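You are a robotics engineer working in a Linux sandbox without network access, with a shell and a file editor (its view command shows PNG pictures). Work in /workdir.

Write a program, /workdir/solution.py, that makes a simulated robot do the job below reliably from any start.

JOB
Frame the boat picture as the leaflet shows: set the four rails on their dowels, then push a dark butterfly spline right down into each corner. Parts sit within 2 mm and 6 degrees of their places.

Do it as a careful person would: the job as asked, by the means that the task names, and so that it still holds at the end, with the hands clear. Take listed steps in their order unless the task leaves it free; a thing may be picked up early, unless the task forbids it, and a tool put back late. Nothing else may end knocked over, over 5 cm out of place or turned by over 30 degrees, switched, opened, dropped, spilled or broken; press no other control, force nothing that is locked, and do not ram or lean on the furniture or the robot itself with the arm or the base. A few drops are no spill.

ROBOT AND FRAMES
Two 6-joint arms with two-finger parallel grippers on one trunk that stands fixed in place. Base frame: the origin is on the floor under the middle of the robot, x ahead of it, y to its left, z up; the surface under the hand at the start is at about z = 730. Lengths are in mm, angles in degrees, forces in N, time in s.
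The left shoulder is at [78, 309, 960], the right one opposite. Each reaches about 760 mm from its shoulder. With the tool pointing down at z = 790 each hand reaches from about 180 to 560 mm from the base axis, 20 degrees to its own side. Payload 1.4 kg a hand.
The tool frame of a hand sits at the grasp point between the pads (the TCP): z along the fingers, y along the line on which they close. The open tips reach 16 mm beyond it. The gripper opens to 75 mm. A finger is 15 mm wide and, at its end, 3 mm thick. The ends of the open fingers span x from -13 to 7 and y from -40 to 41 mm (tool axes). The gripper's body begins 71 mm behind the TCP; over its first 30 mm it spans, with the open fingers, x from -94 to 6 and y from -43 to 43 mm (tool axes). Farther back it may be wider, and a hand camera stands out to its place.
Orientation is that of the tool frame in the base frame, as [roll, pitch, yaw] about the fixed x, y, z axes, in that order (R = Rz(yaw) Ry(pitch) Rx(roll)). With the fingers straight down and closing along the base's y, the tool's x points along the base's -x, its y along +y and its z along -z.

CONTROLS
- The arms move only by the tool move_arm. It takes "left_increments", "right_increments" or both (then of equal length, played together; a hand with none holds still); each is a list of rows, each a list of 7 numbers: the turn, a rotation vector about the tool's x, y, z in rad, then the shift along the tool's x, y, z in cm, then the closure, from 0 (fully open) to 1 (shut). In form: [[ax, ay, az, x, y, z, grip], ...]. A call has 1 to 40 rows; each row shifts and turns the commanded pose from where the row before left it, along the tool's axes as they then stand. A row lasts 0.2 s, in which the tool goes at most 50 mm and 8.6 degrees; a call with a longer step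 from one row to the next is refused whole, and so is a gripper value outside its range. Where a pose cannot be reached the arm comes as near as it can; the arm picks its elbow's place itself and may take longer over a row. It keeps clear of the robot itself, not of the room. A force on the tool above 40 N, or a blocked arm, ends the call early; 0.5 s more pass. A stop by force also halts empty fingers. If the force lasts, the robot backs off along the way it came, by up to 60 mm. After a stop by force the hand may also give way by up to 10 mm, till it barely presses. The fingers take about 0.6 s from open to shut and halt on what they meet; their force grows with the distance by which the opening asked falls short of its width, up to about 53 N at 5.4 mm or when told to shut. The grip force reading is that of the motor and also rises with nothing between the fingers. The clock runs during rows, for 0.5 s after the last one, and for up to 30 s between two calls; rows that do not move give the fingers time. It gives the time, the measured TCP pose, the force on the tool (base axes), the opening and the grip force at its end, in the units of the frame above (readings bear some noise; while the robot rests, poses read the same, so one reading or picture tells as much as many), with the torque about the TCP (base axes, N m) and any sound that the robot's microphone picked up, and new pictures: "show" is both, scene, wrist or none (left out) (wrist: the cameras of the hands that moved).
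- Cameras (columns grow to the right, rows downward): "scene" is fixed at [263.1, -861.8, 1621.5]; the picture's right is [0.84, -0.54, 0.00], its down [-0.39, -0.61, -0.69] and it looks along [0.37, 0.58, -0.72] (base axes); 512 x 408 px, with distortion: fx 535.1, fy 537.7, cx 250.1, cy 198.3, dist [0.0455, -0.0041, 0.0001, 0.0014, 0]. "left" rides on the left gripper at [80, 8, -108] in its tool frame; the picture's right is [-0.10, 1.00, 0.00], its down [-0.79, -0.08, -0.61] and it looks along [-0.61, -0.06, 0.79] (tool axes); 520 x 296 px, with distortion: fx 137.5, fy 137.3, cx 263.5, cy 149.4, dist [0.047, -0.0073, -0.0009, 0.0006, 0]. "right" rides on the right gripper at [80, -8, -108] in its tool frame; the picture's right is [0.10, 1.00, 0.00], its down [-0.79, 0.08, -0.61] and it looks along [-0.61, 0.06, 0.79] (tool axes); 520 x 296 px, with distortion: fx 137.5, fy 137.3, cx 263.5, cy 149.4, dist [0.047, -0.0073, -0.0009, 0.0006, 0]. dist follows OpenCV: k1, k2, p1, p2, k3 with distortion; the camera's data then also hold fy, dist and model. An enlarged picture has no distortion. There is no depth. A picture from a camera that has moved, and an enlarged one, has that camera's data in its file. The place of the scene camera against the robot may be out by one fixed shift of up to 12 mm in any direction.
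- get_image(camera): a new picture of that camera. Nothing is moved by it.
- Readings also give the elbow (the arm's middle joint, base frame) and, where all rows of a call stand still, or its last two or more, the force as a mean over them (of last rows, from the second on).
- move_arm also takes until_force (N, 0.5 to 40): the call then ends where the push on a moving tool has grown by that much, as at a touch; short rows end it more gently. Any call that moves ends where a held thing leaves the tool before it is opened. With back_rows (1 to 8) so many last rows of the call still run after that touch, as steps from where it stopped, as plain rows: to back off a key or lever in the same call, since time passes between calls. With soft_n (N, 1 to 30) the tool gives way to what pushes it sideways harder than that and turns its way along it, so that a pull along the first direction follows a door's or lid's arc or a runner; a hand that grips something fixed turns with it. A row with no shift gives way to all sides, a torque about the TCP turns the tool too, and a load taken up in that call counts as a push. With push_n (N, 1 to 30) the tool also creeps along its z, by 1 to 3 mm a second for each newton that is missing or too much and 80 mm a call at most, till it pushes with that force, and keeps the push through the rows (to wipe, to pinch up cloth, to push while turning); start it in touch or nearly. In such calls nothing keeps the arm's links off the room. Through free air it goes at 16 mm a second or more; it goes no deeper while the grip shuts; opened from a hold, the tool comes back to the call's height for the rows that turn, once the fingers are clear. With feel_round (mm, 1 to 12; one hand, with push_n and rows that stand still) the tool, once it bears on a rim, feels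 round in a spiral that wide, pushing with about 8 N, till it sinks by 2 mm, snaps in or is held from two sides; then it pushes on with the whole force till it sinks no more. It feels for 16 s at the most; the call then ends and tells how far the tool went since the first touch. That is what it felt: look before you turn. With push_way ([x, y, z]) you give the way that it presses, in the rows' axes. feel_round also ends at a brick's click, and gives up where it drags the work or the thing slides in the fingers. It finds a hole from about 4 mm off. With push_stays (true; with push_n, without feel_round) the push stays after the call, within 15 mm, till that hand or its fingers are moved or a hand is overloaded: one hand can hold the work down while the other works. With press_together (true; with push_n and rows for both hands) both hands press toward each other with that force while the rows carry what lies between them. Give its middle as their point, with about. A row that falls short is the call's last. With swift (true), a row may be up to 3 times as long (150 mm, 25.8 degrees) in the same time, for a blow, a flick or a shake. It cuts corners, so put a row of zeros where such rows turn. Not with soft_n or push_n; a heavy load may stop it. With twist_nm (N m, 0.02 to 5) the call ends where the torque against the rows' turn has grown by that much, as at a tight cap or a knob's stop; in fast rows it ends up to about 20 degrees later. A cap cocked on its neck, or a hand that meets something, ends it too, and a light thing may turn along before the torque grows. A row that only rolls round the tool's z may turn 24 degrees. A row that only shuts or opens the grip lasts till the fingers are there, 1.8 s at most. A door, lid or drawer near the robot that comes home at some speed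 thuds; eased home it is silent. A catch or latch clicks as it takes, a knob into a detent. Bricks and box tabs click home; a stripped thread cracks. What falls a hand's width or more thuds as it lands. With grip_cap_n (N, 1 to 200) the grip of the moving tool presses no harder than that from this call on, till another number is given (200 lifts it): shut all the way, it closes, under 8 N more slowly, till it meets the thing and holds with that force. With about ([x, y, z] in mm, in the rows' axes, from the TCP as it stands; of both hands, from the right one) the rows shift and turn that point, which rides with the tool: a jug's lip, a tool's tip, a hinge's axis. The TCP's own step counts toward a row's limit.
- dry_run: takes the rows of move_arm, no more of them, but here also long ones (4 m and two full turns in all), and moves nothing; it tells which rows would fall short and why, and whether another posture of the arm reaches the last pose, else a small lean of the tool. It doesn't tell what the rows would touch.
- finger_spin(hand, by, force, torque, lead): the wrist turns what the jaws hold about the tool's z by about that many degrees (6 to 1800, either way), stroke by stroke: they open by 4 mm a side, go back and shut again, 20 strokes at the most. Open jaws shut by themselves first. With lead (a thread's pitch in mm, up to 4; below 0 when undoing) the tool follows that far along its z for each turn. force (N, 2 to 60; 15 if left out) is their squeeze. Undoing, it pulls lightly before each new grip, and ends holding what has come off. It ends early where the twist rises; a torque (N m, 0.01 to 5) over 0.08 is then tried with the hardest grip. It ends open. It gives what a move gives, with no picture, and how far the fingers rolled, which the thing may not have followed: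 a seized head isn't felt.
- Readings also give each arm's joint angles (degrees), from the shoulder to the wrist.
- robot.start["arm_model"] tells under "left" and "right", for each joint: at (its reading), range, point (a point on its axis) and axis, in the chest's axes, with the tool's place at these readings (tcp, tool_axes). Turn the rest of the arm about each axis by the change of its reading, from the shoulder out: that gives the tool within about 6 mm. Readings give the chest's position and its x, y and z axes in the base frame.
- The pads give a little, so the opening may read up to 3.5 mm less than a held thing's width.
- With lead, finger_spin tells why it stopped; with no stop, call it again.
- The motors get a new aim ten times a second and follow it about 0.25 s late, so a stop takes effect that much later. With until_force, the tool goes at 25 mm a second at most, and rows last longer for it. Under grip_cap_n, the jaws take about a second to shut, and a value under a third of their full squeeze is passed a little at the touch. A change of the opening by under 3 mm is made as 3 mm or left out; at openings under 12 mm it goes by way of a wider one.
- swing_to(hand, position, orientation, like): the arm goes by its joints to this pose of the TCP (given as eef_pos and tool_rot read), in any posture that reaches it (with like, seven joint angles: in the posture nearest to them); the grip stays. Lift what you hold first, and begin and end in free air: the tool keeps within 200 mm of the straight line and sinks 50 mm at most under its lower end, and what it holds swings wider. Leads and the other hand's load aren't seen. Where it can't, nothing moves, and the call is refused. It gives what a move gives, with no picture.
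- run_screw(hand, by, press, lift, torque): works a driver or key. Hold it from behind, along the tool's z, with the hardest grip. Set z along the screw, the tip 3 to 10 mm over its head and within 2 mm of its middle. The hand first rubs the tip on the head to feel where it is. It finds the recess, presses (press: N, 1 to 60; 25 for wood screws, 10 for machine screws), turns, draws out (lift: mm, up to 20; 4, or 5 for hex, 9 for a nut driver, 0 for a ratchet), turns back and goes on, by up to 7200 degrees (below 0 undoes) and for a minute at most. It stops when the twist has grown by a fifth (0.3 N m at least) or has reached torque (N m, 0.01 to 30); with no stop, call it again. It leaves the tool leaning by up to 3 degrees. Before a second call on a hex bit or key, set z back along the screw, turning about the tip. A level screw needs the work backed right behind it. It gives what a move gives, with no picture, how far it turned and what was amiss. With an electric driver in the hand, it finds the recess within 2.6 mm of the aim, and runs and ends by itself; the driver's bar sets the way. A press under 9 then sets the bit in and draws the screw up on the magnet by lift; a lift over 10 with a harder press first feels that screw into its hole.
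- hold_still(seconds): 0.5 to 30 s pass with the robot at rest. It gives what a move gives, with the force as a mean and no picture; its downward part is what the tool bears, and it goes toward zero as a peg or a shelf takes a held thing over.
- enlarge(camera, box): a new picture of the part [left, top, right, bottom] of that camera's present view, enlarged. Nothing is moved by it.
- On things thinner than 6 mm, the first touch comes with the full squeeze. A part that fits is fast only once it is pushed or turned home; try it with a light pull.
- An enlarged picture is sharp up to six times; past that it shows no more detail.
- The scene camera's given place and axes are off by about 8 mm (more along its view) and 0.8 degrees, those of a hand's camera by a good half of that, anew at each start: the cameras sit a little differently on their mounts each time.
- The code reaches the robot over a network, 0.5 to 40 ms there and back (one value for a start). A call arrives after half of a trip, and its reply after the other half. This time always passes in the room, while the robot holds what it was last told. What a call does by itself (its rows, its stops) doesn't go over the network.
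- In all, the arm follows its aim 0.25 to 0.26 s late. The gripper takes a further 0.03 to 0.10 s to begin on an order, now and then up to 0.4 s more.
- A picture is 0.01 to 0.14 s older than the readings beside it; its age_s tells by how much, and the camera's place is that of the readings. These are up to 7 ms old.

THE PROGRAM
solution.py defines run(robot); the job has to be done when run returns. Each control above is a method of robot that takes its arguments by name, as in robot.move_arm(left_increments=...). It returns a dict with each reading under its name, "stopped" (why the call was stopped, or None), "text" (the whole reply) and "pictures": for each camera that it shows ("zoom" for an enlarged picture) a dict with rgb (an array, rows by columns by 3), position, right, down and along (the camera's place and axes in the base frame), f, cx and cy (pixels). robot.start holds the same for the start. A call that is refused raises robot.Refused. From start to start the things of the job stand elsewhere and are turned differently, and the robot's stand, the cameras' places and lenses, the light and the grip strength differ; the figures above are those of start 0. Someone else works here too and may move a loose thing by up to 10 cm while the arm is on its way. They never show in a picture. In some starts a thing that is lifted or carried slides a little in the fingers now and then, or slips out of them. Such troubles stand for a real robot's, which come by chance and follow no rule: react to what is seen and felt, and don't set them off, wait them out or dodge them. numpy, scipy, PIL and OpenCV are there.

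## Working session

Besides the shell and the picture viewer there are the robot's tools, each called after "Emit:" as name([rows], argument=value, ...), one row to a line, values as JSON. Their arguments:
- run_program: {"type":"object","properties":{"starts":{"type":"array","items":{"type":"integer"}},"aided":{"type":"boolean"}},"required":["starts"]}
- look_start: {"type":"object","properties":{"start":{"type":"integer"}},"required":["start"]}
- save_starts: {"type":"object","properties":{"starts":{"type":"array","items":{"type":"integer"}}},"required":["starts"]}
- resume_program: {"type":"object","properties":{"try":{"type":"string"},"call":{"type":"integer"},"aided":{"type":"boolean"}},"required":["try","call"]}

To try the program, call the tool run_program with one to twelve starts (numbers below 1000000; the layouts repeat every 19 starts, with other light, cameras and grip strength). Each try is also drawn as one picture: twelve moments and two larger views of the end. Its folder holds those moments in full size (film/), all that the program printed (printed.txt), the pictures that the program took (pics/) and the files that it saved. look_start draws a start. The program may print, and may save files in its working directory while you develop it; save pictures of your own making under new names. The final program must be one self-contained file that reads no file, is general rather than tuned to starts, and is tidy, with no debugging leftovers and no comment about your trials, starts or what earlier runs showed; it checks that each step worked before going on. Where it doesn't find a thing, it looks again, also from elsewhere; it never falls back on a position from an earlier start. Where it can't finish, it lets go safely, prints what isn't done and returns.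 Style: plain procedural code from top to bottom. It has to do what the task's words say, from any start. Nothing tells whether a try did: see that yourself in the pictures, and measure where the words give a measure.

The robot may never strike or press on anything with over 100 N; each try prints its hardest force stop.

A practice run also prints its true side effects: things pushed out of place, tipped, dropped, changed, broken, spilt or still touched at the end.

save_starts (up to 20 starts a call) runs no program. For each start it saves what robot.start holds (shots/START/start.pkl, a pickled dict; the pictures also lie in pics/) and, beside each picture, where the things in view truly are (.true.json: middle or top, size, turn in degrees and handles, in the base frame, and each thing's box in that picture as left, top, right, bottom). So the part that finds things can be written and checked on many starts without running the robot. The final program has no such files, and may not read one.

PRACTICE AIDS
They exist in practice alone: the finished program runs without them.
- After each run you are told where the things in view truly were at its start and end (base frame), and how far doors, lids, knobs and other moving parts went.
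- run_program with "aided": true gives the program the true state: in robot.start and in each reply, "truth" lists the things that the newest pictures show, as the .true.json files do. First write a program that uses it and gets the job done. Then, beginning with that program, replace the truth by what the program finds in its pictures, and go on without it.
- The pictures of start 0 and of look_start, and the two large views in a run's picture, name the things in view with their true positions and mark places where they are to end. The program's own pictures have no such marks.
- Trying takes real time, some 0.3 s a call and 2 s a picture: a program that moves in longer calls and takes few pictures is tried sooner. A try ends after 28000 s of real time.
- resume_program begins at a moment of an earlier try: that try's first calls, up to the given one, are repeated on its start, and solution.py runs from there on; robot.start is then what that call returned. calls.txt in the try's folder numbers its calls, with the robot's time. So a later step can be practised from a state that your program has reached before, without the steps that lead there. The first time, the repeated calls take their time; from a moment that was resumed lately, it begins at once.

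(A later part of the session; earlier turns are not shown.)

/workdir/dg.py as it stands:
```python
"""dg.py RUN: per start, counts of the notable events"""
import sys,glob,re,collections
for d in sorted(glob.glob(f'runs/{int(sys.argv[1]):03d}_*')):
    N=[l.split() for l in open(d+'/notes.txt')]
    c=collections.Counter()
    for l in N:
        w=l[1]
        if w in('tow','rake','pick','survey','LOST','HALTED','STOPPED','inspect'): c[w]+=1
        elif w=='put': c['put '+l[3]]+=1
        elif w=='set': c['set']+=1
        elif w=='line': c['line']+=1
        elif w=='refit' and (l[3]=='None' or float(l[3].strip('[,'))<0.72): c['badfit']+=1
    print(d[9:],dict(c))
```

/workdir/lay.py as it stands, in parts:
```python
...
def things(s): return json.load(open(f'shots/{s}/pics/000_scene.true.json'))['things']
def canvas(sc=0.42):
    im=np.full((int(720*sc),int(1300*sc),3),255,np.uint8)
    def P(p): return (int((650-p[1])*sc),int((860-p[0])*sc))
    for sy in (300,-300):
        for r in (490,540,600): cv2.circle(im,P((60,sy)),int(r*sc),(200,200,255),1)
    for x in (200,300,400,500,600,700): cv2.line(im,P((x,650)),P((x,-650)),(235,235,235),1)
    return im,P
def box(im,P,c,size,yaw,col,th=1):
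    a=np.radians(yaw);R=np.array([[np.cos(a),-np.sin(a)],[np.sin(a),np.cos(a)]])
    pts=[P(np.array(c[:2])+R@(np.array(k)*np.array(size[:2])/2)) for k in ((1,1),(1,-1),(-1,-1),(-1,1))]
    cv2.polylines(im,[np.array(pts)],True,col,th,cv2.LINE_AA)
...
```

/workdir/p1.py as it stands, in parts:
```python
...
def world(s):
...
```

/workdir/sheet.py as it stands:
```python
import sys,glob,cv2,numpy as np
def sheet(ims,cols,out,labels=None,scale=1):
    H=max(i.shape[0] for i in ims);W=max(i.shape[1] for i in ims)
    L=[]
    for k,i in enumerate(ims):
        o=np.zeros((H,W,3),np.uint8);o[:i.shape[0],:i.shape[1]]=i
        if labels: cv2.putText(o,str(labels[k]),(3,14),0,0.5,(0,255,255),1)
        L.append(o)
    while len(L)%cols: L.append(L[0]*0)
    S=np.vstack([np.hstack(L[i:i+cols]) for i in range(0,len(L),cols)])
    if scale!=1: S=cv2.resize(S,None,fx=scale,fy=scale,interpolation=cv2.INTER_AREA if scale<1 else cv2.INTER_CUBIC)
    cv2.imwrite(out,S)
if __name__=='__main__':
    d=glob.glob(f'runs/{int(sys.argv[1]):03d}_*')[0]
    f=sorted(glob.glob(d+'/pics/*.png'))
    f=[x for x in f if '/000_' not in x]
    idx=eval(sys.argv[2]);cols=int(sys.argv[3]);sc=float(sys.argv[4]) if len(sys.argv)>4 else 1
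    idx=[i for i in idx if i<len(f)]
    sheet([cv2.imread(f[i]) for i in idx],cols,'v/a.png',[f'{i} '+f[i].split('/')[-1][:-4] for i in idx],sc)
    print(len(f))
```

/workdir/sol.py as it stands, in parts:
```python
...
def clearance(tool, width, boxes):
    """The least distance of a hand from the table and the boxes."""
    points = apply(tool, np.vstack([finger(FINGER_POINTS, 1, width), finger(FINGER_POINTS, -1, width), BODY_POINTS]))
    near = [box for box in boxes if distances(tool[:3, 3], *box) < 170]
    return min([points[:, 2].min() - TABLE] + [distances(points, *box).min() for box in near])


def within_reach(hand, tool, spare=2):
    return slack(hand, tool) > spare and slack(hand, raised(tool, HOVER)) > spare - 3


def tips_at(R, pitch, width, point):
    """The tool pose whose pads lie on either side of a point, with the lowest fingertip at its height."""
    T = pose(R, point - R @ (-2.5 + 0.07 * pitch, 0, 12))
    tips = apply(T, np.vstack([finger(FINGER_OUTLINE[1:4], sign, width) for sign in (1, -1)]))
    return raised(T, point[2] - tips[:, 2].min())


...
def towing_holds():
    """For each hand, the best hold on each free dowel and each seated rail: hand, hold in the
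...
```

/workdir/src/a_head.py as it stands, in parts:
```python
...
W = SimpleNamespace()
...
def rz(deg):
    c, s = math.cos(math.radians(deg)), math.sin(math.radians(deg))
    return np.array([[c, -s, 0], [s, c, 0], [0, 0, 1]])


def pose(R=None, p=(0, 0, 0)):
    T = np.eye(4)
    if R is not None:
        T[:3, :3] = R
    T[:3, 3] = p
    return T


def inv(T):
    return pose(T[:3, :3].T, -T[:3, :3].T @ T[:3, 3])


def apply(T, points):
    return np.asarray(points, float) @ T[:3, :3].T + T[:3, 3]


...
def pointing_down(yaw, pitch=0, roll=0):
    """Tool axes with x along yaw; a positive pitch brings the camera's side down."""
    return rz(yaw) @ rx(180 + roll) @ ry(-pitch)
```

Emit:
run_program(starts=[100,101,102,103,104,105,106,107,108,109,110,111])

```text
start 100: the program ran to its end; ended at 948 s after 966 calls; force stops 0; side effects: none; picture: runs/024_start100/film.png
truly, at the start (base frame, mm): boat picture middle [516.0, 19.0, 744.0], turned -90.0 degrees; long rail middle [646.0, 333.0, 746.0], turned 59.0 degrees; short rail middle [488.0, 391.0, 746.0], turned -173.0 degrees; butterfly spline middle [437.0, 295.0, 751.0], turned -23.0 degrees; butterfly spline middle [416.0, 203.0, 751.0], turned 46.0 degrees; long rail middle [604.0, -277.0, 746.0], turned 90.0 degrees; short rail middle [529.0, -267.0, 746.0], turned 93.0 degrees; butterfly spline middle [424.0, -181.0, 751.0], turned 69.0 degrees; butterfly spline middle [454.0, -297.0, 751.0], turned -5.0 degrees; right rail board middle [524.0, -277.0, 734.0], turned -90.0 degrees; left rail board middle [523.0, 297.0, 734.0], turned -96.0 degrees
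truly, at the end (base frame, mm): boat picture middle [382.0, 43.0, 744.0], turned -85.0 degrees; long rail middle [459.0, 50.0, 751.0], turned 95.0 degrees; short rail middle [374.0, 139.0, 751.0], turned -175.0 degrees; butterfly spline middle [447.0, 142.0, 756.0], turned -40.0 degrees; butterfly spline middle [300.0, 129.0, 756.0], turned 50.0 degrees; long rail middle [306.0, 36.0, 751.0], turned -85.0 degrees; short rail middle [391.0, -52.0, 751.0], turned 5.0 degrees; butterfly spline middle [317.0, -56.0, 756.0], turned 140.0 degrees; butterfly spline middle [465.0, -42.0, 756.0], turned -130.0 degrees; left rail board middle [523.0, 297.0, 734.0], turned -96.0 degrees; right rail board middle [523.0, -279.0, 734.0], turned -90.0 degrees
The picture is framed.
calls 967 cpu 46 t 948.0

start 101: the program ran to its end; ended at 990 s after 880 calls; force stops 0; side effects: none; picture: runs/024_start101/film.png
truly, at the start (base frame, mm): boat picture middle [579.0, 69.0, 744.0], turned 80.0 degrees; long rail middle [597.0, 433.0, 746.0], turned -1.0 degrees; short rail middle [493.0, 290.0, 746.0], turned -33.0 degrees; butterfly spline middle [463.0, 388.0, 751.0], turned -79.0 degrees; butterfly spline middle [388.0, 238.0, 742.0], turned -92.0 degrees; long rail middle [629.0, -258.0, 746.0], turned 78.0 degrees; short rail middle [544.0, -257.0, 746.0], turned 77.0 degrees; butterfly spline middle [457.0, -143.0, 751.0], turned -170.0 degrees; butterfly spline middle [464.0, -266.0, 751.0], turned -21.0 degrees; left rail board middle [534.0, 370.0, 734.0], turned -89.0 degrees; right rail board middle [537.0, -265.0, 734.0], turned -106.0 degrees
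truly, at the end (base frame, mm): boat picture middle [383.0, 60.0, 744.0], turned 102.0 degrees; long rail middle [459.0, 76.0, 751.0], turned 102.0 degrees; short rail middle [364.0, 154.0, 751.0], turned -168.0 degrees; butterfly spline middle [437.0, 166.0, 756.0], turned -33.0 degrees; butterfly spline middle [292.0, 137.0, 756.0], turned -124.0 degrees; long rail middle [308.0, 45.0, 751.0], turned -78.0 degrees; short rail middle [403.0, -33.0, 751.0], turned 12.0 degrees; butterfly spline middle [330.0, -46.0, 756.0], turned -33.0 degrees; butterfly spline middle [476.0, -15.0, 756.0], turned -124.0 degrees; left rail board middle [534.0, 370.0, 734.0], turned -89.0 degrees; right rail board middle [537.0, -265.0, 734.0], turned -106.0 degrees
The picture is framed.
calls 881 cpu 50 t 990.2

start 102: the program ran to its end; ended at 1037 s after 883 calls; force stops 0; side effects: none; picture: runs/024_start102/film.png
truly, at the start (base frame, mm): boat picture middle [501.0, 116.0, 744.0], turned -165.0 degrees; long rail middle [604.0, 444.0, 746.0], turned 82.0 degrees; short rail middle [534.0, 393.0, 746.0], turned -77.0 degrees; butterfly spline middle [455.0, 410.0, 751.0], turned -70.0 degrees; butterfly spline middle [455.0, 315.0, 751.0], turned -141.0 degrees; long rail middle [628.0, -190.0, 746.0], turned 90.0 degrees; short rail middle [558.0, -202.0, 746.0], turned -82.0 degrees; butterfly spline middle [409.0, -91.0, 736.0], turned -93.0 degrees; butterfly spline middle [479.0, -185.0, 751.0], turned 179.0 degrees; left rail board middle [528.0, 402.0, 734.0], turned -80.0 degrees; right rail board middle [548.0, -190.0, 734.0], turned -90.0 degrees
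truly, at the end (base frame, mm): boat picture middle [376.0, 35.0, 744.0], turned -174.0 degrees; long rail middle [367.0, 111.0, 751.0], turned -174.0 degrees; short rail middle [472.0, 45.0, 751.0], turned 96.0 degrees; butterfly spline middle [275.0, 99.0, 756.0], turned -129.0 degrees; butterfly spline middle [460.0, 118.0, 756.0], turned 141.0 degrees; long rail middle [385.0, -41.0, 751.0], turned 6.0 degrees; short rail middle [280.0, 25.0, 751.0], turned -84.0 degrees; butterfly spline middle [477.0, -29.0, 756.0], turned -129.0 degrees; butterfly spline middle [292.0, -48.0, 756.0], turned -39.0 degrees; left rail board middle [528.0, 402.0, 734.0], turned -80.0 degrees; right rail board middle [548.0, -190.0, 734.0], turned -90.0 degrees
The picture is framed.
calls 884 cpu 54 t 1036.8

start 103: the program ran to its end; ended at 777 s after 659 calls; force stops 0; side effects: none; picture: runs/024_start103/film.png
truly, at the start (base frame, mm): boat picture middle [622.0, 4.0, 744.0], turned -38.0 degrees; long rail middle [615.0, 299.0, 746.0], turned -103.0 degrees; short rail middle [532.0, 329.0, 746.0], turned 89.0 degrees; butterfly spline middle [473.0, 353.0, 751.0], turned -93.0 degrees; butterfly spline middle [423.0, 255.0, 751.0], turned 4.0 degrees; long rail middle [602.0, -362.0, 746.0], turned 60.0 degrees; short rail middle [512.0, -288.0, 746.0], turned 90.0 degrees; butterfly spline middle [425.0, -251.0, 751.0], turned -146.0 degrees; butterfly spline middle [431.0, -351.0, 751.0], turned -111.0 degrees; right rail board middle [507.0, -298.0, 734.0], turned -93.0 degrees; left rail board middle [537.0, 317.0, 734.0], turned -103.0 degrees
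truly, at the end (base frame, mm): boat picture middle [388.0, 42.0, 744.0], turned -82.0 degrees; long rail middle [464.0, 53.0, 751.0], turned 98.0 degrees; short rail middle [375.0, 138.0, 751.0], turned -172.0 degrees; butterfly spline middle [449.0, 145.0, 756.0], turned -38.0 degrees; butterfly spline middle [302.0, 124.0, 756.0], turned 53.0 degrees; long rail middle [312.0, 32.0, 751.0], turned -82.0 degrees; short rail middle [401.0, -53.0, 751.0], turned 8.0 degrees; butterfly spline middle [328.0, -60.0, 756.0], turned -37.0 degrees; butterfly spline middle [474.0, -40.0, 756.0], turned -127.0 degrees; left rail board middle [537.0, 317.0, 734.0], turned -103.0 degrees; right rail board middle [507.0, -298.0, 734.0], turned -93.0 degrees
The picture is framed.
calls 660 cpu 33 t 777.0

start 104: the program ran to its end; ended at 886 s after 772 calls; force stops 0; side effects: none; picture: runs/024_start104/film.png
truly, at the start (base frame, mm): boat picture middle [610.0, 62.0, 744.0], turned -5.0 degrees; long rail middle [620.0, 342.0, 746.0], turned -84.0 degrees; short rail middle [547.0, 325.0, 746.0], turned -81.0 degrees; butterfly spline middle [473.0, 328.0, 751.0], turned -26.0 degrees; butterfly spline middle [412.0, 205.0, 736.0], turned -92.0 degrees; long rail middle [611.0, -311.0, 746.0], turned -79.0 degrees; short rail middle [506.0, -314.0, 746.0], turned 98.0 degrees; butterfly spline middle [429.0, -147.0, 751.0], turned -142.0 degrees; butterfly spline middle [445.0, -300.0, 751.0], turned -21.0 degrees; left rail board middle [541.0, 334.0, 734.0], turned -84.0 degrees; right rail board middle [521.0, -263.0, 734.0], turned -92.0 degrees
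truly, at the end (base frame, mm): boat picture middle [377.0, 17.0, 744.0], turned 9.0 degrees; long rail middle [365.0, 93.0, 751.0], turned -171.0 degrees; short rail middle [472.0, 32.0, 751.0], turned 99.0 degrees; butterfly spline middle [457.0, 104.0, 756.0], turned -36.0 degrees; butterfly spline middle [273.0, 76.0, 756.0], turned -126.0 degrees; long rail middle [388.0, -59.0, 751.0], turned 9.0 degrees; short rail middle [282.0, 2.0, 751.0], turned -81.0 degrees; butterfly spline middle [296.0, -71.0, 756.0], turned -36.0 degrees; butterfly spline middle [480.0, -41.0, 756.0], turned -126.0 degrees; left rail board middle [541.0, 334.0, 734.0], turned -84.0 degrees; right rail board middle [521.0, -263.0, 734.0], turned -92.0 degrees
The picture is framed.
calls 773 cpu 44 t 886.5

start 105: the program ran to its end; ended at 950 s after 782 calls; force stops 0; side effects: none; picture: runs/024_start105/film.png
truly, at the start (base frame, mm): boat picture middle [533.0, 29.0, 744.0], turned 154.0 degrees; long rail middle [669.0, 407.0, 746.0], turned 51.0 degrees; short rail middle [554.0, 322.0, 746.0], turned -86.0 degrees; butterfly spline middle [460.0, 413.0, 751.0], turned 161.0 degrees; butterfly spline middle [472.0, 286.0, 751.0], turned -36.0 degrees; long rail middle [655.0, -287.0, 746.0], turned -70.0 degrees; short rail middle [547.0, -247.0, 746.0], turned 93.0 degrees; butterfly spline middle [412.0, -140.0, 741.0], turned 84.0 degrees; butterfly spline middle [472.0, -277.0, 751.0], turned -5.0 degrees; right rail board middle [542.0, -257.0, 734.0], turned -90.0 degrees; left rail board middle [548.0, 332.0, 734.0], turned -89.0 degrees
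truly, at the end (base frame, mm): boat picture middle [385.0, 26.0, 744.0], turned -172.0 degrees; long rail middle [374.0, 102.0, 751.0], turned -172.0 degrees; short rail middle [480.0, 39.0, 751.0], turned 98.0 degrees; butterfly spline middle [282.0, 86.0, 756.0], turned 53.0 degrees; butterfly spline middle [467.0, 111.0, 756.0], turned -37.0 degrees; long rail middle [396.0, -50.0, 751.0], turned 8.0 degrees; short rail middle [290.0, 13.0, 751.0], turned -82.0 degrees; butterfly spline middle [488.0, -35.0, 756.0], turned -127.0 degrees; butterfly spline middle [304.0, -60.0, 756.0], turned -37.0 degrees; left rail board middle [548.0, 332.0, 734.0], turned -89.0 degrees; right rail board middle [542.0, -257.0, 734.0], turned -90.0 degrees
The picture is framed.
calls 783 cpu 38 t 949.7

start 106: the program ran to its end; ended at 903 s after 796 calls; force stops 0; side effects: none; picture: runs/024_start106/film.png
truly, at the start (base frame, mm): boat picture middle [630.0, 65.0, 744.0], turned 17.0 degrees; long rail middle [668.0, 417.0, 745.0], turned -64.0 degrees; short rail middle [535.0, 384.0, 746.0], turned -96.0 degrees; butterfly spline middle [464.0, 464.0, 751.0], turned 63.0 degrees; butterfly spline middle [445.0, 296.0, 751.0], turned 15.0 degrees; long rail middle [615.0, -239.0, 746.0], turned 77.0 degrees; short rail middle [531.0, -260.0, 746.0], turned 71.0 degrees; butterfly spline middle [416.0, -68.0, 741.0], turned -111.0 degrees; butterfly spline middle [464.0, -226.0, 751.0], turned -18.0 degrees; right rail board middle [537.0, -222.0, 734.0], turned -103.0 degrees; left rail board middle [531.0, 394.0, 734.0], turned -99.0 degrees
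truly, at the end (base frame, mm): boat picture middle [375.0, 26.0, 744.0], turned 10.0 degrees; long rail middle [361.0, 102.0, 751.0], turned -170.0 degrees; short rail middle [470.0, 43.0, 751.0], turned 100.0 degrees; butterfly spline middle [453.0, 115.0, 756.0], turned 145.0 degrees; butterfly spline middle [270.0, 82.0, 756.0], turned 56.0 degrees; long rail middle [389.0, -50.0, 751.0], turned 11.0 degrees; short rail middle [280.0, 9.0, 751.0], turned -80.0 degrees; butterfly spline middle [480.0, -29.0, 756.0], turned -125.0 degrees; butterfly spline middle [296.0, -64.0, 756.0], turned -34.0 degrees; left rail board middle [531.0, 394.0, 734.0], turned -99.0 degrees; right rail board middle [537.0, -222.0, 734.0], turned -103.0 degrees
The picture is framed.
calls 797 cpu 43 t 903.0

start 107: the program ran to its end; ended at 1012 s after 920 calls; force stops 0; side effects: none; picture: runs/024_start107/film.png
truly, at the start (base frame, mm): boat picture middle [612.0, -2.0, 744.0], turned -161.0 degrees; long rail middle [656.0, 335.0, 746.0], turned -90.0 degrees; short rail middle [581.0, 325.0, 746.0], turned -87.0 degrees; butterfly spline middle [511.0, 411.0, 751.0], turned -176.0 degrees; butterfly spline middle [467.0, 297.0, 751.0], turned 81.0 degrees; long rail middle [656.0, -277.0, 746.0], turned 89.0 degrees; short rail middle [575.0, -236.0, 746.0], turned 101.0 degrees; butterfly spline middle [382.0, -103.0, 742.0], turned 34.0 degrees; butterfly spline middle [410.0, -297.0, 742.0], turned -13.0 degrees; left rail board middle [576.0, 335.0, 734.0], turned -90.0 degrees; right rail board middle [576.0, -276.0, 734.0], turned -91.0 degrees
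truly, at the end (base frame, mm): boat picture middle [380.0, -13.0, 744.0], turned 173.0 degrees; long rail middle [390.0, 64.0, 751.0], turned 173.0 degrees; short rail middle [284.0, -1.0, 751.0], turned -97.0 degrees; butterfly spline middle [297.0, 72.0, 756.0], turned -143.0 degrees; butterfly spline middle [482.0, 50.0, 756.0], turned -52.0 degrees; long rail middle [371.0, -89.0, 751.0], turned -7.0 degrees; short rail middle [475.0, -24.0, 751.0], turned 83.0 degrees; butterfly spline middle [464.0, -97.0, 756.0], turned 38.0 degrees; butterfly spline middle [279.0, -75.0, 756.0], turned -51.0 degrees; left rail board middle [576.0, 335.0, 734.0], turned -90.0 degrees; right rail board middle [576.0, -276.0, 734.0], turned -91.0 degrees
The picture is framed.
calls 921 cpu 50 t 1012.3

start 108: the program ran to its end; ended at 844 s after 768 calls; force stops 0; side effects: none; picture: runs/024_start108/film.png
truly, at the start (base frame, mm): boat picture middle [563.0, 27.0, 744.0], turned 10.0 degrees; long rail middle [663.0, 367.0, 745.0], turned -23.0 degrees; short rail middle [538.0, 322.0, 746.0], turned -76.0 degrees; butterfly spline middle [428.0, 327.0, 751.0], turned -164.0 degrees; butterfly spline middle [455.0, 194.0, 751.0], turned -49.0 degrees; long rail middle [617.0, -268.0, 746.0], turned 77.0 degrees; short rail middle [546.0, -241.0, 746.0], turned 80.0 degrees; butterfly spline middle [460.0, -133.0, 751.0], turned 9.0 degrees; butterfly spline middle [466.0, -254.0, 751.0], turned -18.0 degrees; left rail board middle [532.0, 331.0, 734.0], turned -79.0 degrees; right rail board middle [539.0, -250.0, 734.0], turned -103.0 degrees
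truly, at the end (base frame, mm): boat picture middle [371.0, 27.0, 744.0], turned 6.0 degrees; long rail middle [362.0, 103.0, 751.0], turned -174.0 degrees; short rail middle [467.0, 38.0, 751.0], turned 96.0 degrees; butterfly spline middle [455.0, 110.0, 756.0], turned -39.0 degrees; butterfly spline middle [270.0, 90.0, 756.0], turned -129.0 degrees; long rail middle [380.0, -50.0, 751.0], turned 6.0 degrees; short rail middle [275.0, 16.0, 751.0], turned -84.0 degrees; butterfly spline middle [286.0, -57.0, 756.0], turned 142.0 degrees; butterfly spline middle [472.0, -36.0, 756.0], turned -129.0 degrees; left rail board middle [532.0, 331.0, 734.0], turned -79.0 degrees; right rail board middle [539.0, -250.0, 734.0], turned -103.0 degrees
The picture is framed.
calls 769 cpu 39 t 843.6

start 109: the program ran to its end; ended at 855 s after 727 calls; force stops 0; side effects: none; picture: runs/024_start109/film.png
truly, at the start (base frame, mm): boat picture middle [623.0, 67.0, 744.0], turned -163.0 degrees; long rail middle [659.0, 377.0, 746.0], turned -82.0 degrees; short rail middle [549.0, 347.0, 746.0], turned -93.0 degrees; butterfly spline middle [477.0, 337.0, 751.0], turned 140.0 degrees; butterfly spline middle [446.0, 250.0, 751.0], turned -98.0 degrees; long rail middle [625.0, -296.0, 746.0], turned 119.0 degrees; short rail middle [525.0, -248.0, 746.0], turned 93.0 degrees; butterfly spline middle [427.0, -180.0, 751.0], turned 97.0 degrees; butterfly spline middle [450.0, -278.0, 751.0], turned -5.0 degrees; right rail board middle [520.0, -258.0, 734.0], turned -90.0 degrees; left rail board middle [545.0, 358.0, 734.0], turned -96.0 degrees
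truly, at the end (base frame, mm): boat picture middle [382.0, 42.0, 744.0], turned -83.0 degrees; long rail middle [459.0, 52.0, 751.0], turned 97.0 degrees; short rail middle [370.0, 137.0, 751.0], turned -173.0 degrees; butterfly spline middle [444.0, 143.0, 756.0], turned 142.0 degrees; butterfly spline middle [297.0, 126.0, 756.0], turned -128.0 degrees; long rail middle [305.0, 33.0, 751.0], turned -83.0 degrees; short rail middle [393.0, -53.0, 751.0], turned 7.0 degrees; butterfly spline middle [319.0, -60.0, 756.0], turned 142.0 degrees; butterfly spline middle [467.0, -41.0, 756.0], turned -129.0 degrees; left rail board middle [545.0, 358.0, 734.0], turned -96.0 degrees; right rail board middle [520.0, -258.0, 734.0], turned -90.0 degrees
The picture is framed.
calls 728 cpu 38 t 855.0

start 110: the program ran to its end; ended at 948 s after 846 calls; force stops 0; side effects: none; picture: runs/024_start110/film.png
truly, at the start (base frame, mm): boat picture middle [634.0, -48.0, 744.0], turned 35.0 degrees; long rail middle [641.0, 323.0, 746.0], turned -69.0 degrees; short rail middle [575.0, 287.0, 746.0], turned -66.0 degrees; butterfly spline middle [467.0, 367.0, 751.0], turned -121.0 degrees; butterfly spline middle [477.0, 227.0, 751.0], turned 51.0 degrees; long rail middle [642.0, -378.0, 746.0], turned 81.0 degrees; short rail middle [570.0, -356.0, 746.0], turned 84.0 degrees; butterfly spline middle [417.0, -200.0, 742.0], turned 175.0 degrees; butterfly spline middle [345.0, -322.0, 742.0], turned -104.0 degrees; right rail board middle [563.0, -365.0, 734.0], turned -99.0 degrees; left rail board middle [566.0, 294.0, 734.0], turned -69.0 degrees
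truly, at the end (base frame, mm): boat picture middle [384.0, 36.0, 744.0], turned 101.0 degrees; long rail middle [459.0, 50.0, 751.0], turned 101.0 degrees; short rail middle [365.0, 130.0, 751.0], turned -169.0 degrees; butterfly spline middle [439.0, 141.0, 756.0], turned -34.0 degrees; butterfly spline middle [293.0, 113.0, 756.0], turned 57.0 degrees; long rail middle [308.0, 20.0, 751.0], turned -79.0 degrees; short rail middle [402.0, -59.0, 751.0], turned 11.0 degrees; butterfly spline middle [329.0, -71.0, 756.0], turned 147.0 degrees; butterfly spline middle [475.0, -41.0, 756.0], turned -124.0 degrees; right rail board middle [563.0, -365.0, 734.0], turned -99.0 degrees; left rail board middle [565.0, 297.0, 734.0], turned -70.0 degrees
The picture is framed.
calls 847 cpu 43 t 948.4

start 111: the program ran to its end; ended at 915 s after 753 calls; force stops 0; side effects: none; picture: runs/024_start111/film.png
truly, at the start (base frame, mm): boat picture middle [625.0, 35.0, 744.0], turned -16.0 degrees; long rail middle [648.0, 341.0, 746.0], turned 76.0 degrees; short rail middle [587.0, 305.0, 746.0], turned -96.0 degrees; butterfly spline middle [451.0, 399.0, 741.0], turned -88.0 degrees; butterfly spline middle [483.0, 241.0, 751.0], turned 77.0 degrees; long rail middle [678.0, -290.0, 746.0], turned 90.0 degrees; short rail middle [554.0, -227.0, 746.0], turned -19.0 degrees; butterfly spline middle [372.0, -156.0, 742.0], turned 86.0 degrees; butterfly spline middle [528.0, -310.0, 751.0], turned -5.0 degrees; right rail board middle [598.0, -290.0, 734.0], turned -90.0 degrees; left rail board middle [583.0, 315.0, 734.0], turned -99.0 degrees
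truly, at the end (base frame, mm): boat picture middle [379.0, 11.0, 744.0], turned 8.0 degrees; long rail middle [368.0, 87.0, 751.0], turned -172.0 degrees; short rail middle [474.0, 23.0, 751.0], turned 98.0 degrees; butterfly spline middle [277.0, 71.0, 756.0], turned -127.0 degrees; butterfly spline middle [462.0, 96.0, 756.0], turned 143.0 degrees; long rail middle [390.0, -66.0, 751.0], turned 8.0 degrees; short rail middle [284.0, -3.0, 751.0], turned -82.0 degrees; butterfly spline middle [297.0, -76.0, 756.0], turned 143.0 degrees; butterfly spline middle [481.0, -50.0, 756.0], turned -127.0 degrees; left rail board middle [583.0, 315.0, 734.0], turned -99.0 degrees; right rail board middle [598.0, -290.0, 734.0], turned -90.0 degrees
The picture is framed.
calls 754 cpu 42 t 915.4
```

```bash
cd /workdir; cp solution.py ver/024.py; python dg.py 024 | cut -c1-220; cat lay.py | head -40; echo ----; cat p3.py; ls shots
```

```text
start100 {'survey': 1, 'tow': 4, 'pick': 10, 'set': 2, 'put long': 7, 'line': 135, 'inspect': 20, 'put short': 2, 'put spline': 4}
start101 {'survey': 1, 'tow': 4, 'pick': 13, 'set': 4, 'put long': 2, 'line': 80, 'inspect': 21, 'put short': 3, 'put spline': 5}
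start102 {'survey': 2, 'tow': 2, 'badfit': 5, 'pick': 15, 'put long': 2, 'line': 79, 'inspect': 20, 'rake': 2, 'set': 4, 'put short': 2, 'put spline': 6}
start103 {'survey': 1, 'tow': 3, 'pick': 9, 'set': 1, 'put long': 2, 'line': 54, 'inspect': 20, 'put short': 2, 'put spline': 4}
start104 {'survey': 1, 'tow': 3, 'pick': 11, 'set': 3, 'put long': 2, 'line': 84, 'inspect': 20, 'put short': 2, 'put spline': 5}
start105 {'survey': 1, 'tow': 3, 'pick': 12, 'set': 3, 'put long': 2, 'line': 56, 'inspect': 23, 'put short': 2, 'put spline': 6}
start106 {'survey': 1, 'tow': 4, 'pick': 11, 'set': 3, 'rake': 1, 'put long': 2, 'line': 82, 'inspect': 20, 'put short': 3, 'put spline': 4}
start107 {'survey': 1, 'tow': 3, 'pick': 12, 'set': 4, 'rake': 4, 'put long': 2, 'line': 105, 'inspect': 20, 'put short': 4, 'put spline': 5}
start108 {'survey': 1, 'tow': 2, 'pick': 11, 'STOPPED': 2, 'HALTED': 2, 'LOST': 2, 'put long': 2, 'line': 80, 'inspect': 20, 'set': 1, 'put short': 5, 'put spline': 4}
start109 {'survey': 1, 'tow': 3, 'rake': 1, 'pick': 10, 'set': 2, 'put long': 2, 'line': 56, 'inspect': 21, 'put short': 2, 'put spline': 4}
start110 {'survey': 1, 'tow': 3, 'pick': 10, 'set': 2, 'put long': 2, 'line': 72, 'inspect': 21, 'rake': 3, 'put short': 7, 'put spline': 4}
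start111 {'survey': 1, 'tow': 3, 'rake': 4, 'pick': 11, 'set': 3, 'put long': 2, 'line': 49, 'inspect': 20, 'put short': 2, 'put spline': 4}
import json,numpy as np,cv2
from sheet import sheet
def things(s): return json.load(open(f'shots/{s}/pics/000_scene.true.json'))['things']
def canvas(sc=0.42):
    im=np.full((int(720*sc),int(1300*sc),3),255,np.uint8)
    def P(p): return (int((650-p[1])*sc),int((860-p[0])*sc))
    for sy in (300,-300):
        for r in (490,540,600): cv2.circle(im,P((60,sy)),int(r*sc),(200,200,255),1)
    for x in (200,300,400,500,600,700): cv2.line(im,P((x,650)),P((x,-650)),(235,235,235),1)
    return im,P
def box(im,P,c,size,yaw,col,th=1):
    a=np.radians(yaw);R=np.array([[np.cos(a),-np.sin(a)],[np.sin(a),np.cos(a)]])
    pts=[P(np.array(c[:2])+R@(np.array(k)*np.array(size[:2])/2)) for k in ((1,1),(1,-1),(-1,-1),(-1,1))]
    cv2.polylines(im,[np.array(pts)],True,col,th,cv2.LINE_AA)
if __name__=='__main__':
    ims=[]
    for s in range(19):
        im,P=canvas()
        for t in things(s):
            n=t['name'];col=(0,150,0) if 'board' in n else (0,180,220) if 'picture' in n else (0,0,0) if 'spline' in n else (200,80,0)
            box(im,P,t['centre'],t['size'],t['yaw'],col,2 if t['tilt']>3 else 1)
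        ims.append(im)
    sheet(ims[:10],3,'v/a.png',list(range(10)));sheet(ims[10:],3,'v/b.png',list(range(10,19)))
----
from p1 import *
S.ECHO=False
for s in range(19):
    world(s); t0=time.time();out=[]
    for k in range(9):
        if present_awkwardness()<15: break
        pl=plan_towing()
        if pl is None or pl.gain<6: out.append('stop');break
        if pl.struck:
            q=pl.struck[0];out.append('clear '+q.kind+('' if grip_for_setting_aside(nearer_hand(q.T[:3,3]),q) else '!!'));W.parts=[p for p in W.parts if p is not q];continue
        pull=pl.pull*min(1,(150-2*pl.pitch)/np.linalg.norm(pl.pull)); st=apply(W.picture,pl.handle)
        y0=bearing(W.picture[:,0]);ask=(bearing(pl.handle)+y0-bearing(pull)+180)%360-180
        y=y0-ask+2*math.degrees(math.atan(math.tan(math.radians(ask/2))*math.exp(-np.linalg.norm(pull)/220)))
        W.picture=pose(rz(y),st+pull-rz(y)@pl.handle);out.append(pl.hand[0]+str(pl.pitch))
    o=[]
    for p in W.parts:
        h=nearer_hand(p.T[:3,3])
        g=grip_for_slot(h,p)
        if g: o.append(f'{p.kind[:2]}:in({g.cost:.0f})');continue
        g=grip_for_setting_aside(h,p)
        if g: o.append(f'{p.kind[:2]}:aside({g.cost:.0f})');continue
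        k=hooks(h,p) if p.kind in RAILS else None
        o.append(f'{p.kind[:2]}:hook({tilt(k[0][:3,2]):.0f},{apply(inv(p.T),k[0][:3,3])[0]:.0f})' if k else f'{p.kind[:2]}:NONE')
    print(s,*out,'awk',round(present_awkwardness()),'|',*o,flush=True)
0
1
10
11
12
13
14
15
16
17
18
2
3
4
5
6
7
8
9
```

```bash
cd /workdir; cat p1.py; python - <<'E'
from lay import *
import math
ims=[]
for s in range(19):
    im,P=canvas(0.3)
    row=[]
    for t in things(s):
        n=t['name'];col=(0,150,0) if 'board' in n else (0,180,220) if 'picture' in n else (0,0,0) if 'spline' in n else (200,80,0)
        box(im,P,t['centre'],t['size'],t['yaw'],col,2 if t['tilt']>3 else 1)
        c=t['centre'];d=math.hypot(c[0]-60,abs(c[1])-300)
        if 'long' in n or 'picture' in n: row.append(f"{n[:4]} d={d:.0f} t={t['tilt']:.0f}")
    ims.append(im);print(s,row)
sheet(ims,4,'v/a.png',list(range(19)))
E
```

```text
from solution import *
import solution as S, lay, pickle, time, sys
from sheet import sheet
S.ECHO=True
class Rb: pass
def world(s):
    r=Rb(); r.start=pickle.load(open(f'shots/{s}/start.pkl','rb')); r.i=0; start_up(r)
    W.surface[:]=WOOD; W.surface[:, :35]=0; W.surface[:105]=0; W.surface[-105:]=0
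    for t in lay.things(s):
        T=pose(rz(t['yaw']),t['centre'])
        if 'picture' in t['name']: T[2,3]=743;W.picture=T
        elif 'board' in t['name']: T[2,3]=734.5;W.boards.append(T)
        else:
            k=t['name'].split()[0].replace('butterfly','spline')
            if k=='spline' and t['tilt']>10:
                T=T@pose(rx(t['tilt'])) if t['centre'][2]<738 or t['tilt']<80 else T@pose(ry(90))
                if t['centre'][2]<738: T[2,3]=736.5
            W.parts.append(SimpleNamespace(kind=k,T=T,score=1,tries=0))
if __name__=='__main__':
  ims=[]
  for s in range(19):
    world(s); t0=time.time()
    im,P=lay.canvas()
    for b in W.boards: lay.box(im,P,b[:3,3],(246,246),bearing(b[:,0]),(0,150,0))
    for p in W.parts: lay.box(im,P,p.T[:3,3],2*HALF_SIZE[p.kind],bearing(p.T[:,0]),(200,80,0))
    lay.box(im,P,W.picture[:3,3],(220,182),bearing(W.picture[:,0]),(0,180,220))
    out=[]
    for k in range(3):
        if present_awkwardness()<15: break
        pl=plan_towing()
        if pl is None: out.append(None);break
        c=complex(*pl.end[:2]);y=np.radians(pl.end[2]);a=pl.end[3]; st=apply(W.picture,pl.handle)
        cv2.line(im,P(st),P(st+pl.pull),(0,0,255) if pl.hand=='left' else (255,0,0),1)
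        out.append((pl.hand,pl.pitch,round(pl.cost),round(a),len(pl.struck)))
        W.picture=pose(rz(np.degrees(y)),(c.real,c.imag,743))
        lay.box(im,P,W.picture[:3,3],(220,182),np.degrees(y),(0,0,0))
        W.parts=[p for p in W.parts if not any(p is q for q in pl.struck)]
    print(s,out,round(time.time()-t0,1)); ims.append(im)
    o=[]
    for p in W.parts:
        h=nearer_hand(p.T[:3,3]); t0=time.time()
        g=grip_for_slot(h,p)
        if g: o.append(f'{p.kind[:2]}:in({g.cost:.0f})');continue
        g=grip_for_setting_aside(h,p)
        if g: o.append(f'{p.kind[:2]}:aside({g.cost:.0f})');continue
        k=hooks(h,p) if p.kind in RAILS else None
        o.append(f'{p.kind[:2]}:hook({tilt(k[0][:3,2]):.0f},{apply(inv(p.T),k[0][:3,3])[0]:.0f})' if k else f'{p.kind[:2]}:NONE')
    print('     ',*o,round(time.time()-t0,1))
  sheet(ims,4,'v/a.png',list(range(19)),0.8)
0 ['boat d=603 t=0', 'long d=572 t=0', 'long d=565 t=0']
1 ['boat d=556 t=0', 'long d=621 t=8', 'long d=601 t=11']
2 ['boat d=687 t=0', 'long d=643 t=17', 'long d=587 t=0']
3 ['boat d=498 t=0', 'long d=623 t=7', 'long d=566 t=0']
4 ['boat d=590 t=0', 'long d=574 t=0', 'long d=569 t=0']
5 ['boat d=536 t=0', 'long d=587 t=0', 'long d=544 t=0']
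6 ['boat d=568 t=0', 'long d=553 t=0', 'long d=571 t=0']
7 ['boat d=478 t=0', 'long d=563 t=0', 'long d=579 t=0']
8 ['boat d=635 t=0', 'long d=555 t=0', 'long d=546 t=0']
9 ['boat d=599 t=0', 'long d=562 t=0', 'long d=551 t=0']
10 ['boat d=545 t=0', 'long d=618 t=6', 'long d=595 t=0']
11 ['boat d=617 t=0', 'long d=619 t=7', 'long d=558 t=0']
12 ['boat d=627 t=0', 'long d=597 t=0', 'long d=596 t=0']
13 ['boat d=572 t=0', 'long d=607 t=5', 'long d=558 t=0']
14 ['boat d=609 t=0', 'long d=604 t=0', 'long d=565 t=0']
15 ['boat d=627 t=0', 'long d=581 t=0', 'long d=587 t=0']
16 ['boat d=624 t=0', 'long d=589 t=0', 'long d=618 t=0']
17 ['boat d=534 t=0', 'long d=582 t=0', 'long d=576 t=0']
18 ['boat d=693 t=0', 'long d=617 t=0', 'long d=600 t=0']
```

View /workdir/v/a.png

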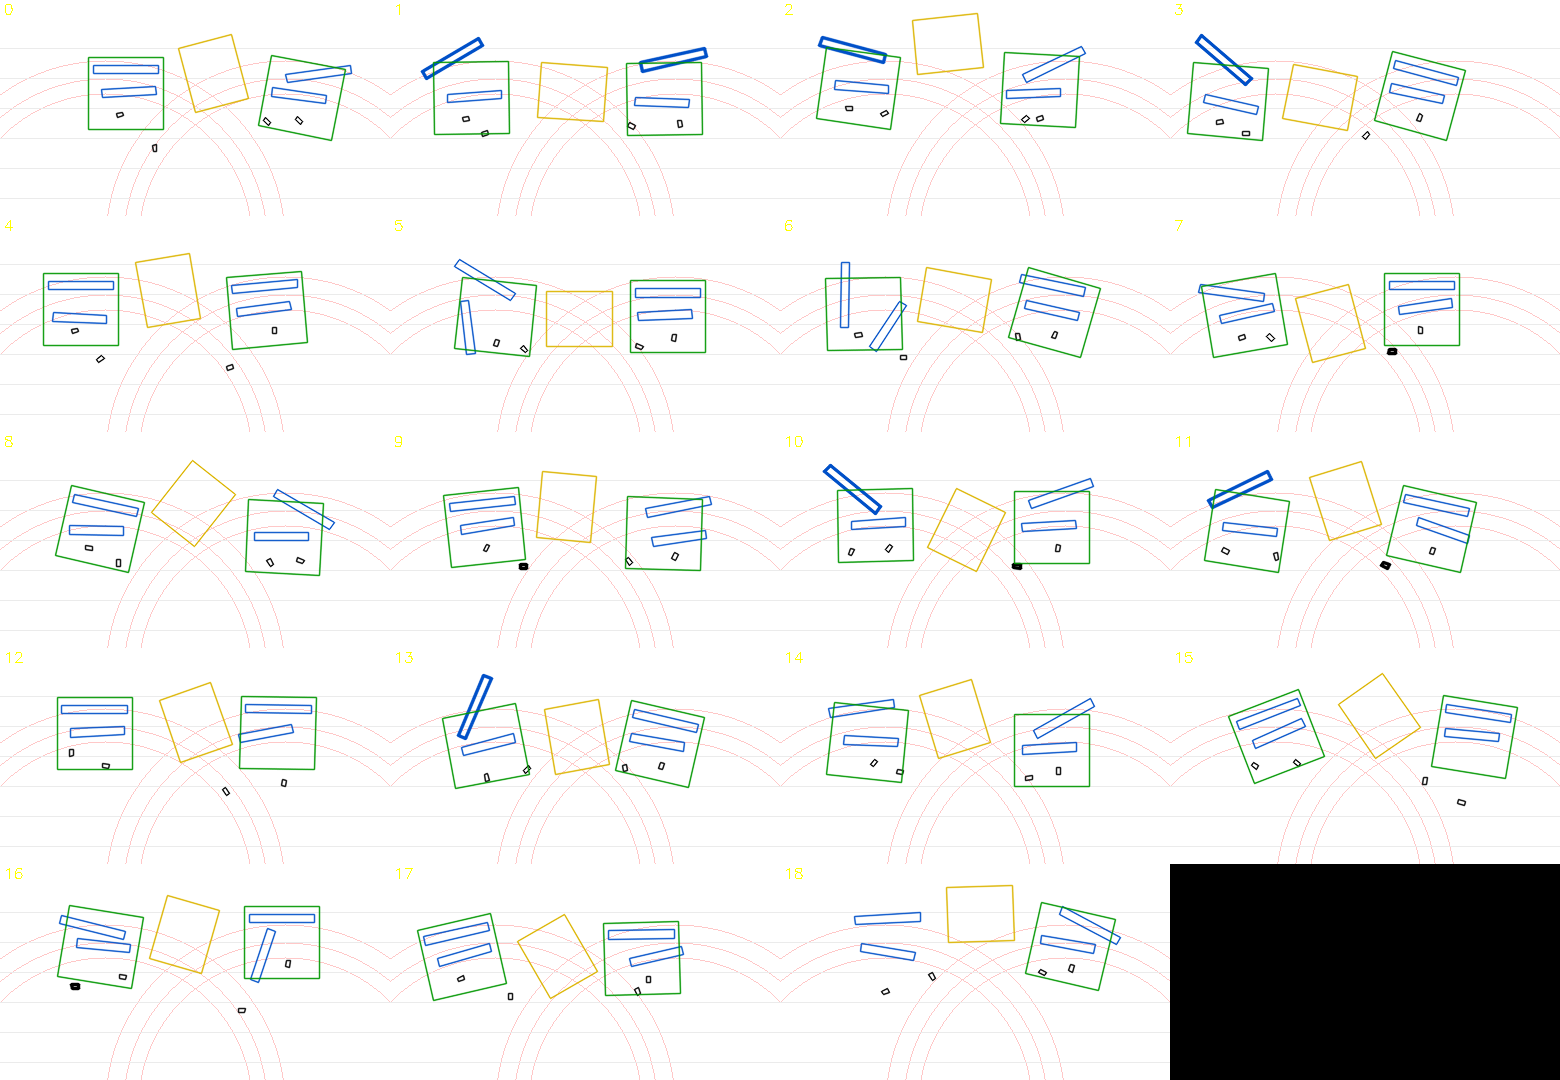

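```bash
cd /workdir; sed -i 's/tries=0/attempts=0/' p1.py; cat > k1.py <<'E'
from p1 import *
S.ECHO=False
rows={}
for s in range(19):
    th=lay.things(s)
    for side in (1,-1):
        b=[t for t in th if 'board' in t['name'] and t['centre'][1]*side>0]
        if not b: continue
        b=b[0];B=pose(rz(b['yaw']+90),b['centre'])
        for t in th:
            if t['centre'][1]*side>0 and 'rail' in t['name'] and 'board' not in t['name']:
                p=apply(inv(B),t['centre']);rows.setdefault(t['name'],[]).append((s,side,round(p[0]),round(p[1]*side),round((t['yaw']-b['yaw']+90)%180-90),round(t['tilt'])))
for k,v in rows.items():
    print(k);print(' '.join(f'{a}{"LR"[b<0]}:({x},{y},{r}°)' for a,b,x,y,r,t in sorted(v,key=lambda e:-e[2])))
print([ (round(np.mean([t['centre'][0] for t in lay.things(s) if 'board' in t['name']])),round([t['centre'][0] for t in lay.things(s) if 'pict' in t['name']][0])) for s in range(19)])
# reach of towing holds
world(0);W.parts=[];W.boards=[]
for y in (0,60,120):
    out=[]
    for yaw in range(0,180,15):
        for x in range(860,600,-10):
            W.picture=pose(rz(yaw),(x,y,743))
            if next(towing_holds(),None): break
        out.append(x)
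    print('tow',y,out)
# reach of the tip
for name,rng in (('pitch',[(p,0,0) for p in range(0,61,10)]),('lean',[(0,l,90) for l in range(0,61,10)])):
    out=[]
    for p,l,turn in rng:
        for d in range(800,400,-4):
            T=tips_at(pointing_down(180+turn,p,l),p,0,np.array([60+d,300,744.]))
            if within_reach('left',T,1): break
        out.append((p or l,d,round(clearance(T,0,[]))))
    print(name,out)
E
timeout 500 python k1.py
```

```text
long rail
3L:(135,26,-36°) 13L:(135,10,56°) 1L:(133,62,30°) 11L:(132,44,35°) 1R:(130,34,12°) 2L:(124,37,-7°) 10L:(122,73,-40°) 5L:(119,49,-25°) 10R:(113,30,20°) 14L:(111,31,14°) 14R:(105,38,29°) 8R:(98,59,-27°) 9R:(92,45,13°) 0R:(89,41,19°) 2R:(88,42,29°) 6R:(87,-32,4°) 7L:(82,28,-18°) 18R:(82,48,-15°) 0L:(80,0,0°) 3R:(80,0,0°) 4L:(80,0,0°) 5R:(80,0,0°) 7R:(80,0,0°) 8L:(80,0,0°) 11R:(80,-1,0°) 12L:(80,0,0°) 12R:(80,0,0°) 13R:(80,0,0°) 15L:(80,0,0°) 15R:(80,0,0°) 16R:(80,0,0°) 17L:(80,0,0°) 17R:(80,-1,0°) 4R:(79,0,0°) 9L:(79,0,0°) 6L:(64,62,88°) 16L:(60,36,-5°)
short rail
7R:(10,12,8°) 10L:(6,-10,3°) 11L:(6,-9,3°) 15L:(6,-10,3°) 15R:(6,-10,3°) 16L:(6,-9,3°) 17R:(6,48,12°) 0L:(5,-10,3°) 0R:(5,-10,3°) 1L:(5,-10,3°) 2L:(5,-10,3°) 3R:(5,-10,3°) 4R:(5,-11,3°) 5R:(5,-10,3°) 6R:(5,-10,3°) 9L:(5,-10,3°) 10R:(5,-10,3°) 12L:(5,-10,3°) 13R:(5,-10,3°) 14L:(5,-11,3°) 14R:(5,-10,3°) 17L:(5,-10,3°) 18R:(5,-10,3°) 7L:(4,-10,3°) 8R:(4,-10,3°) 13L:(4,-10,3°) 11R:(3,38,-6°) 12R:(-2,-40,12°) 8L:(-8,11,12°) 3L:(-9,-11,-8°) 1R:(-12,-7,-3°) 2R:(-13,-22,5°) 9R:(-13,51,10°) 4L:(-29,4,-3°) 6L:(-42,-79,56°) 16R:(-44,-63,71°) 5L:(-45,90,-77°)
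[(541, 614), (532, 552), (563, 714), (532, 535), (547, 611), (524, 516), (536, 579), (538, 501), (522, 622), (531, 610), (545, 533), (534, 630), (576, 612), (536, 563), (532, 623), (564, 634), (590, 625), (548, 552), (585, 693)]
tow 0 [730, 720, 720, 730, 720, 720, 710, 720, 720, 730, 720, 720]
tow 60 [750, 750, 740, 740, 730, 730, 740, 740, 740, 750, 750, 750]
tow 120 [770, 770, 760, 760, 750, 740, 750, 760, 760, 760, 770, 760]
pitch [(0, 476, 14), (10, 520, 14), (20, 564, 14), (30, 608, 14), (40, 652, 14), (50, 688, 13), (60, 716, -11)]
lean [(0, 516, 14), (10, 560, 14), (20, 604, 14), (30, 648, 14), (40, 684, 14), (50, 712, 14), (60, 732, 14)]
```

```bash
cd /workdir; for d in runs/01[578]_* runs/02[234]_*; do python - "$d" <<'E'
import sys,re,ast
d=sys.argv[1]
try: L=open(d+'/notes.txt').read().split('\n')
except: sys.exit()
out=[]
for i,l in enumerate(L):
    m=re.match(r'(\d+)\s+refit (\w+) (.*)',l)
    if m and i and re.search(r' pick | rake ',' '.join(x for x in L[i-1:i])):
        v=ast.literal_eval(m[3])
        if v is None or v[0]<0.72:
            p=re.search(r'\[(.*?)\]',L[i-1])[1]
            nxt=[x for x in L[i+1:i+40] if re.match(r'\d+\s+refit '+m[2]+r' \[(0\.[89]|1\.)',x)]
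            out.append(f"{m[1]} {m[2]} was [{p}] next {re.search(r', (\[.*?\])',nxt[0])[1] if nxt else None}")
print(d[5:],out)
E
done
```

```text
015_start35 []
015_start39 ['196 long was [653.8, 442.7, 744.8] next [654.1, 443.3, 745.0]', '210 long was [653.9, 443.3, 744.9] next [653.8, 442.8, 744.9]', '217 long was [653.8, 442.8, 744.9] next [653.2, -296.2, 744.7]', '378 long was [653.4, 443.3, 742.8] next [654.0, 446.7, 743.9]', '388 long was [654.0, 446.7, 743.9] next [652.8, 448.0, 743.3]', '419 long was [625.1, 433.7, 744.9] next [625.3, 433.9, 746.5]', '468 long was [627.8, 431.2, 744.7] next [633.8, 432.7, 746.3]', '533 short was [626.0, 435.9, 746.0] next None', '725 long was [626.6, 456.0, 745.0] next [633.6, 454.2, 749.0]', '748 long was [625.7, 458.4, 746.2] next [632.5, 455.5, 746.5]', '801 long was [626.6, 456.3, 744.3] next [633.1, 454.3, 746.0]']
015_start40 []
015_start41 ['371 short was [513.6, 449.5, 747.2] next [601.7, 455.8, 746.6]']
015_start45 ['345 short was [596.4, 451.0, 742.7] next [516.4, 402.6, 740.9]', '556 spline was [622.7, -185.5, 745.0] next [400.6, -87.6, 736.2]']
015_start49 ['332 spline was [415.0, -72.6, 739.0] next None']
017_start31 []
017_start32 []
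017_start37 []
017_start39 []
017_start45 []
017_start48 []
018_start14 []
018_start15 []
018_start17 ['351 long was [625.7, -185.9, 745.6] next [546.0, -186.1, 745.3]']
018_start57 []
018_start68 []
018_start9 []
022_start23 []
022_start25 []
022_start28 ['181 long was [616.7, 351.7, 745.9] next [589.4, 363.6, 745.8]']
022_start33 ['508 short was [391.3, -48.3, 747.7] next [407.5, -103.2, 742.6]']
022_start43 []
022_start87 []
023_start22 ['372 short was [513.3, 449.8, 747.2] next [570.0, 491.5, 747.1]']
023_start27 []
023_start54 []
023_start59 []
023_start76 []
023_start77 []
023_start83 []
023_start86 []
023_start88 ['209 short was [589.2, 322.1, 746.0] next [594.0, 376.1, 746.1]', '215 short was [665.2, 330.8, 747.4] next [594.0, 376.1, 746.1]']
023_start89 []
023_start91 ['339 long was [641.8, -378.1, 746.1] next [642.7, -375.5, 746.0]']
023_start94 []
024_start100 []
024_start101 []
024_start102 ['164 long was [591.5, 454.2, 748.3] next [596.7, 451.6, 748.7]', '469 spline was [440.1, 416.2, 751.1] next [469.6, 350.1, 750.7]']
024_start103 []
024_start104 []
024_start105 []
024_start106 []
024_start107 []
024_start108 []
024_start109 []
024_start110 []
024_start111 []
```

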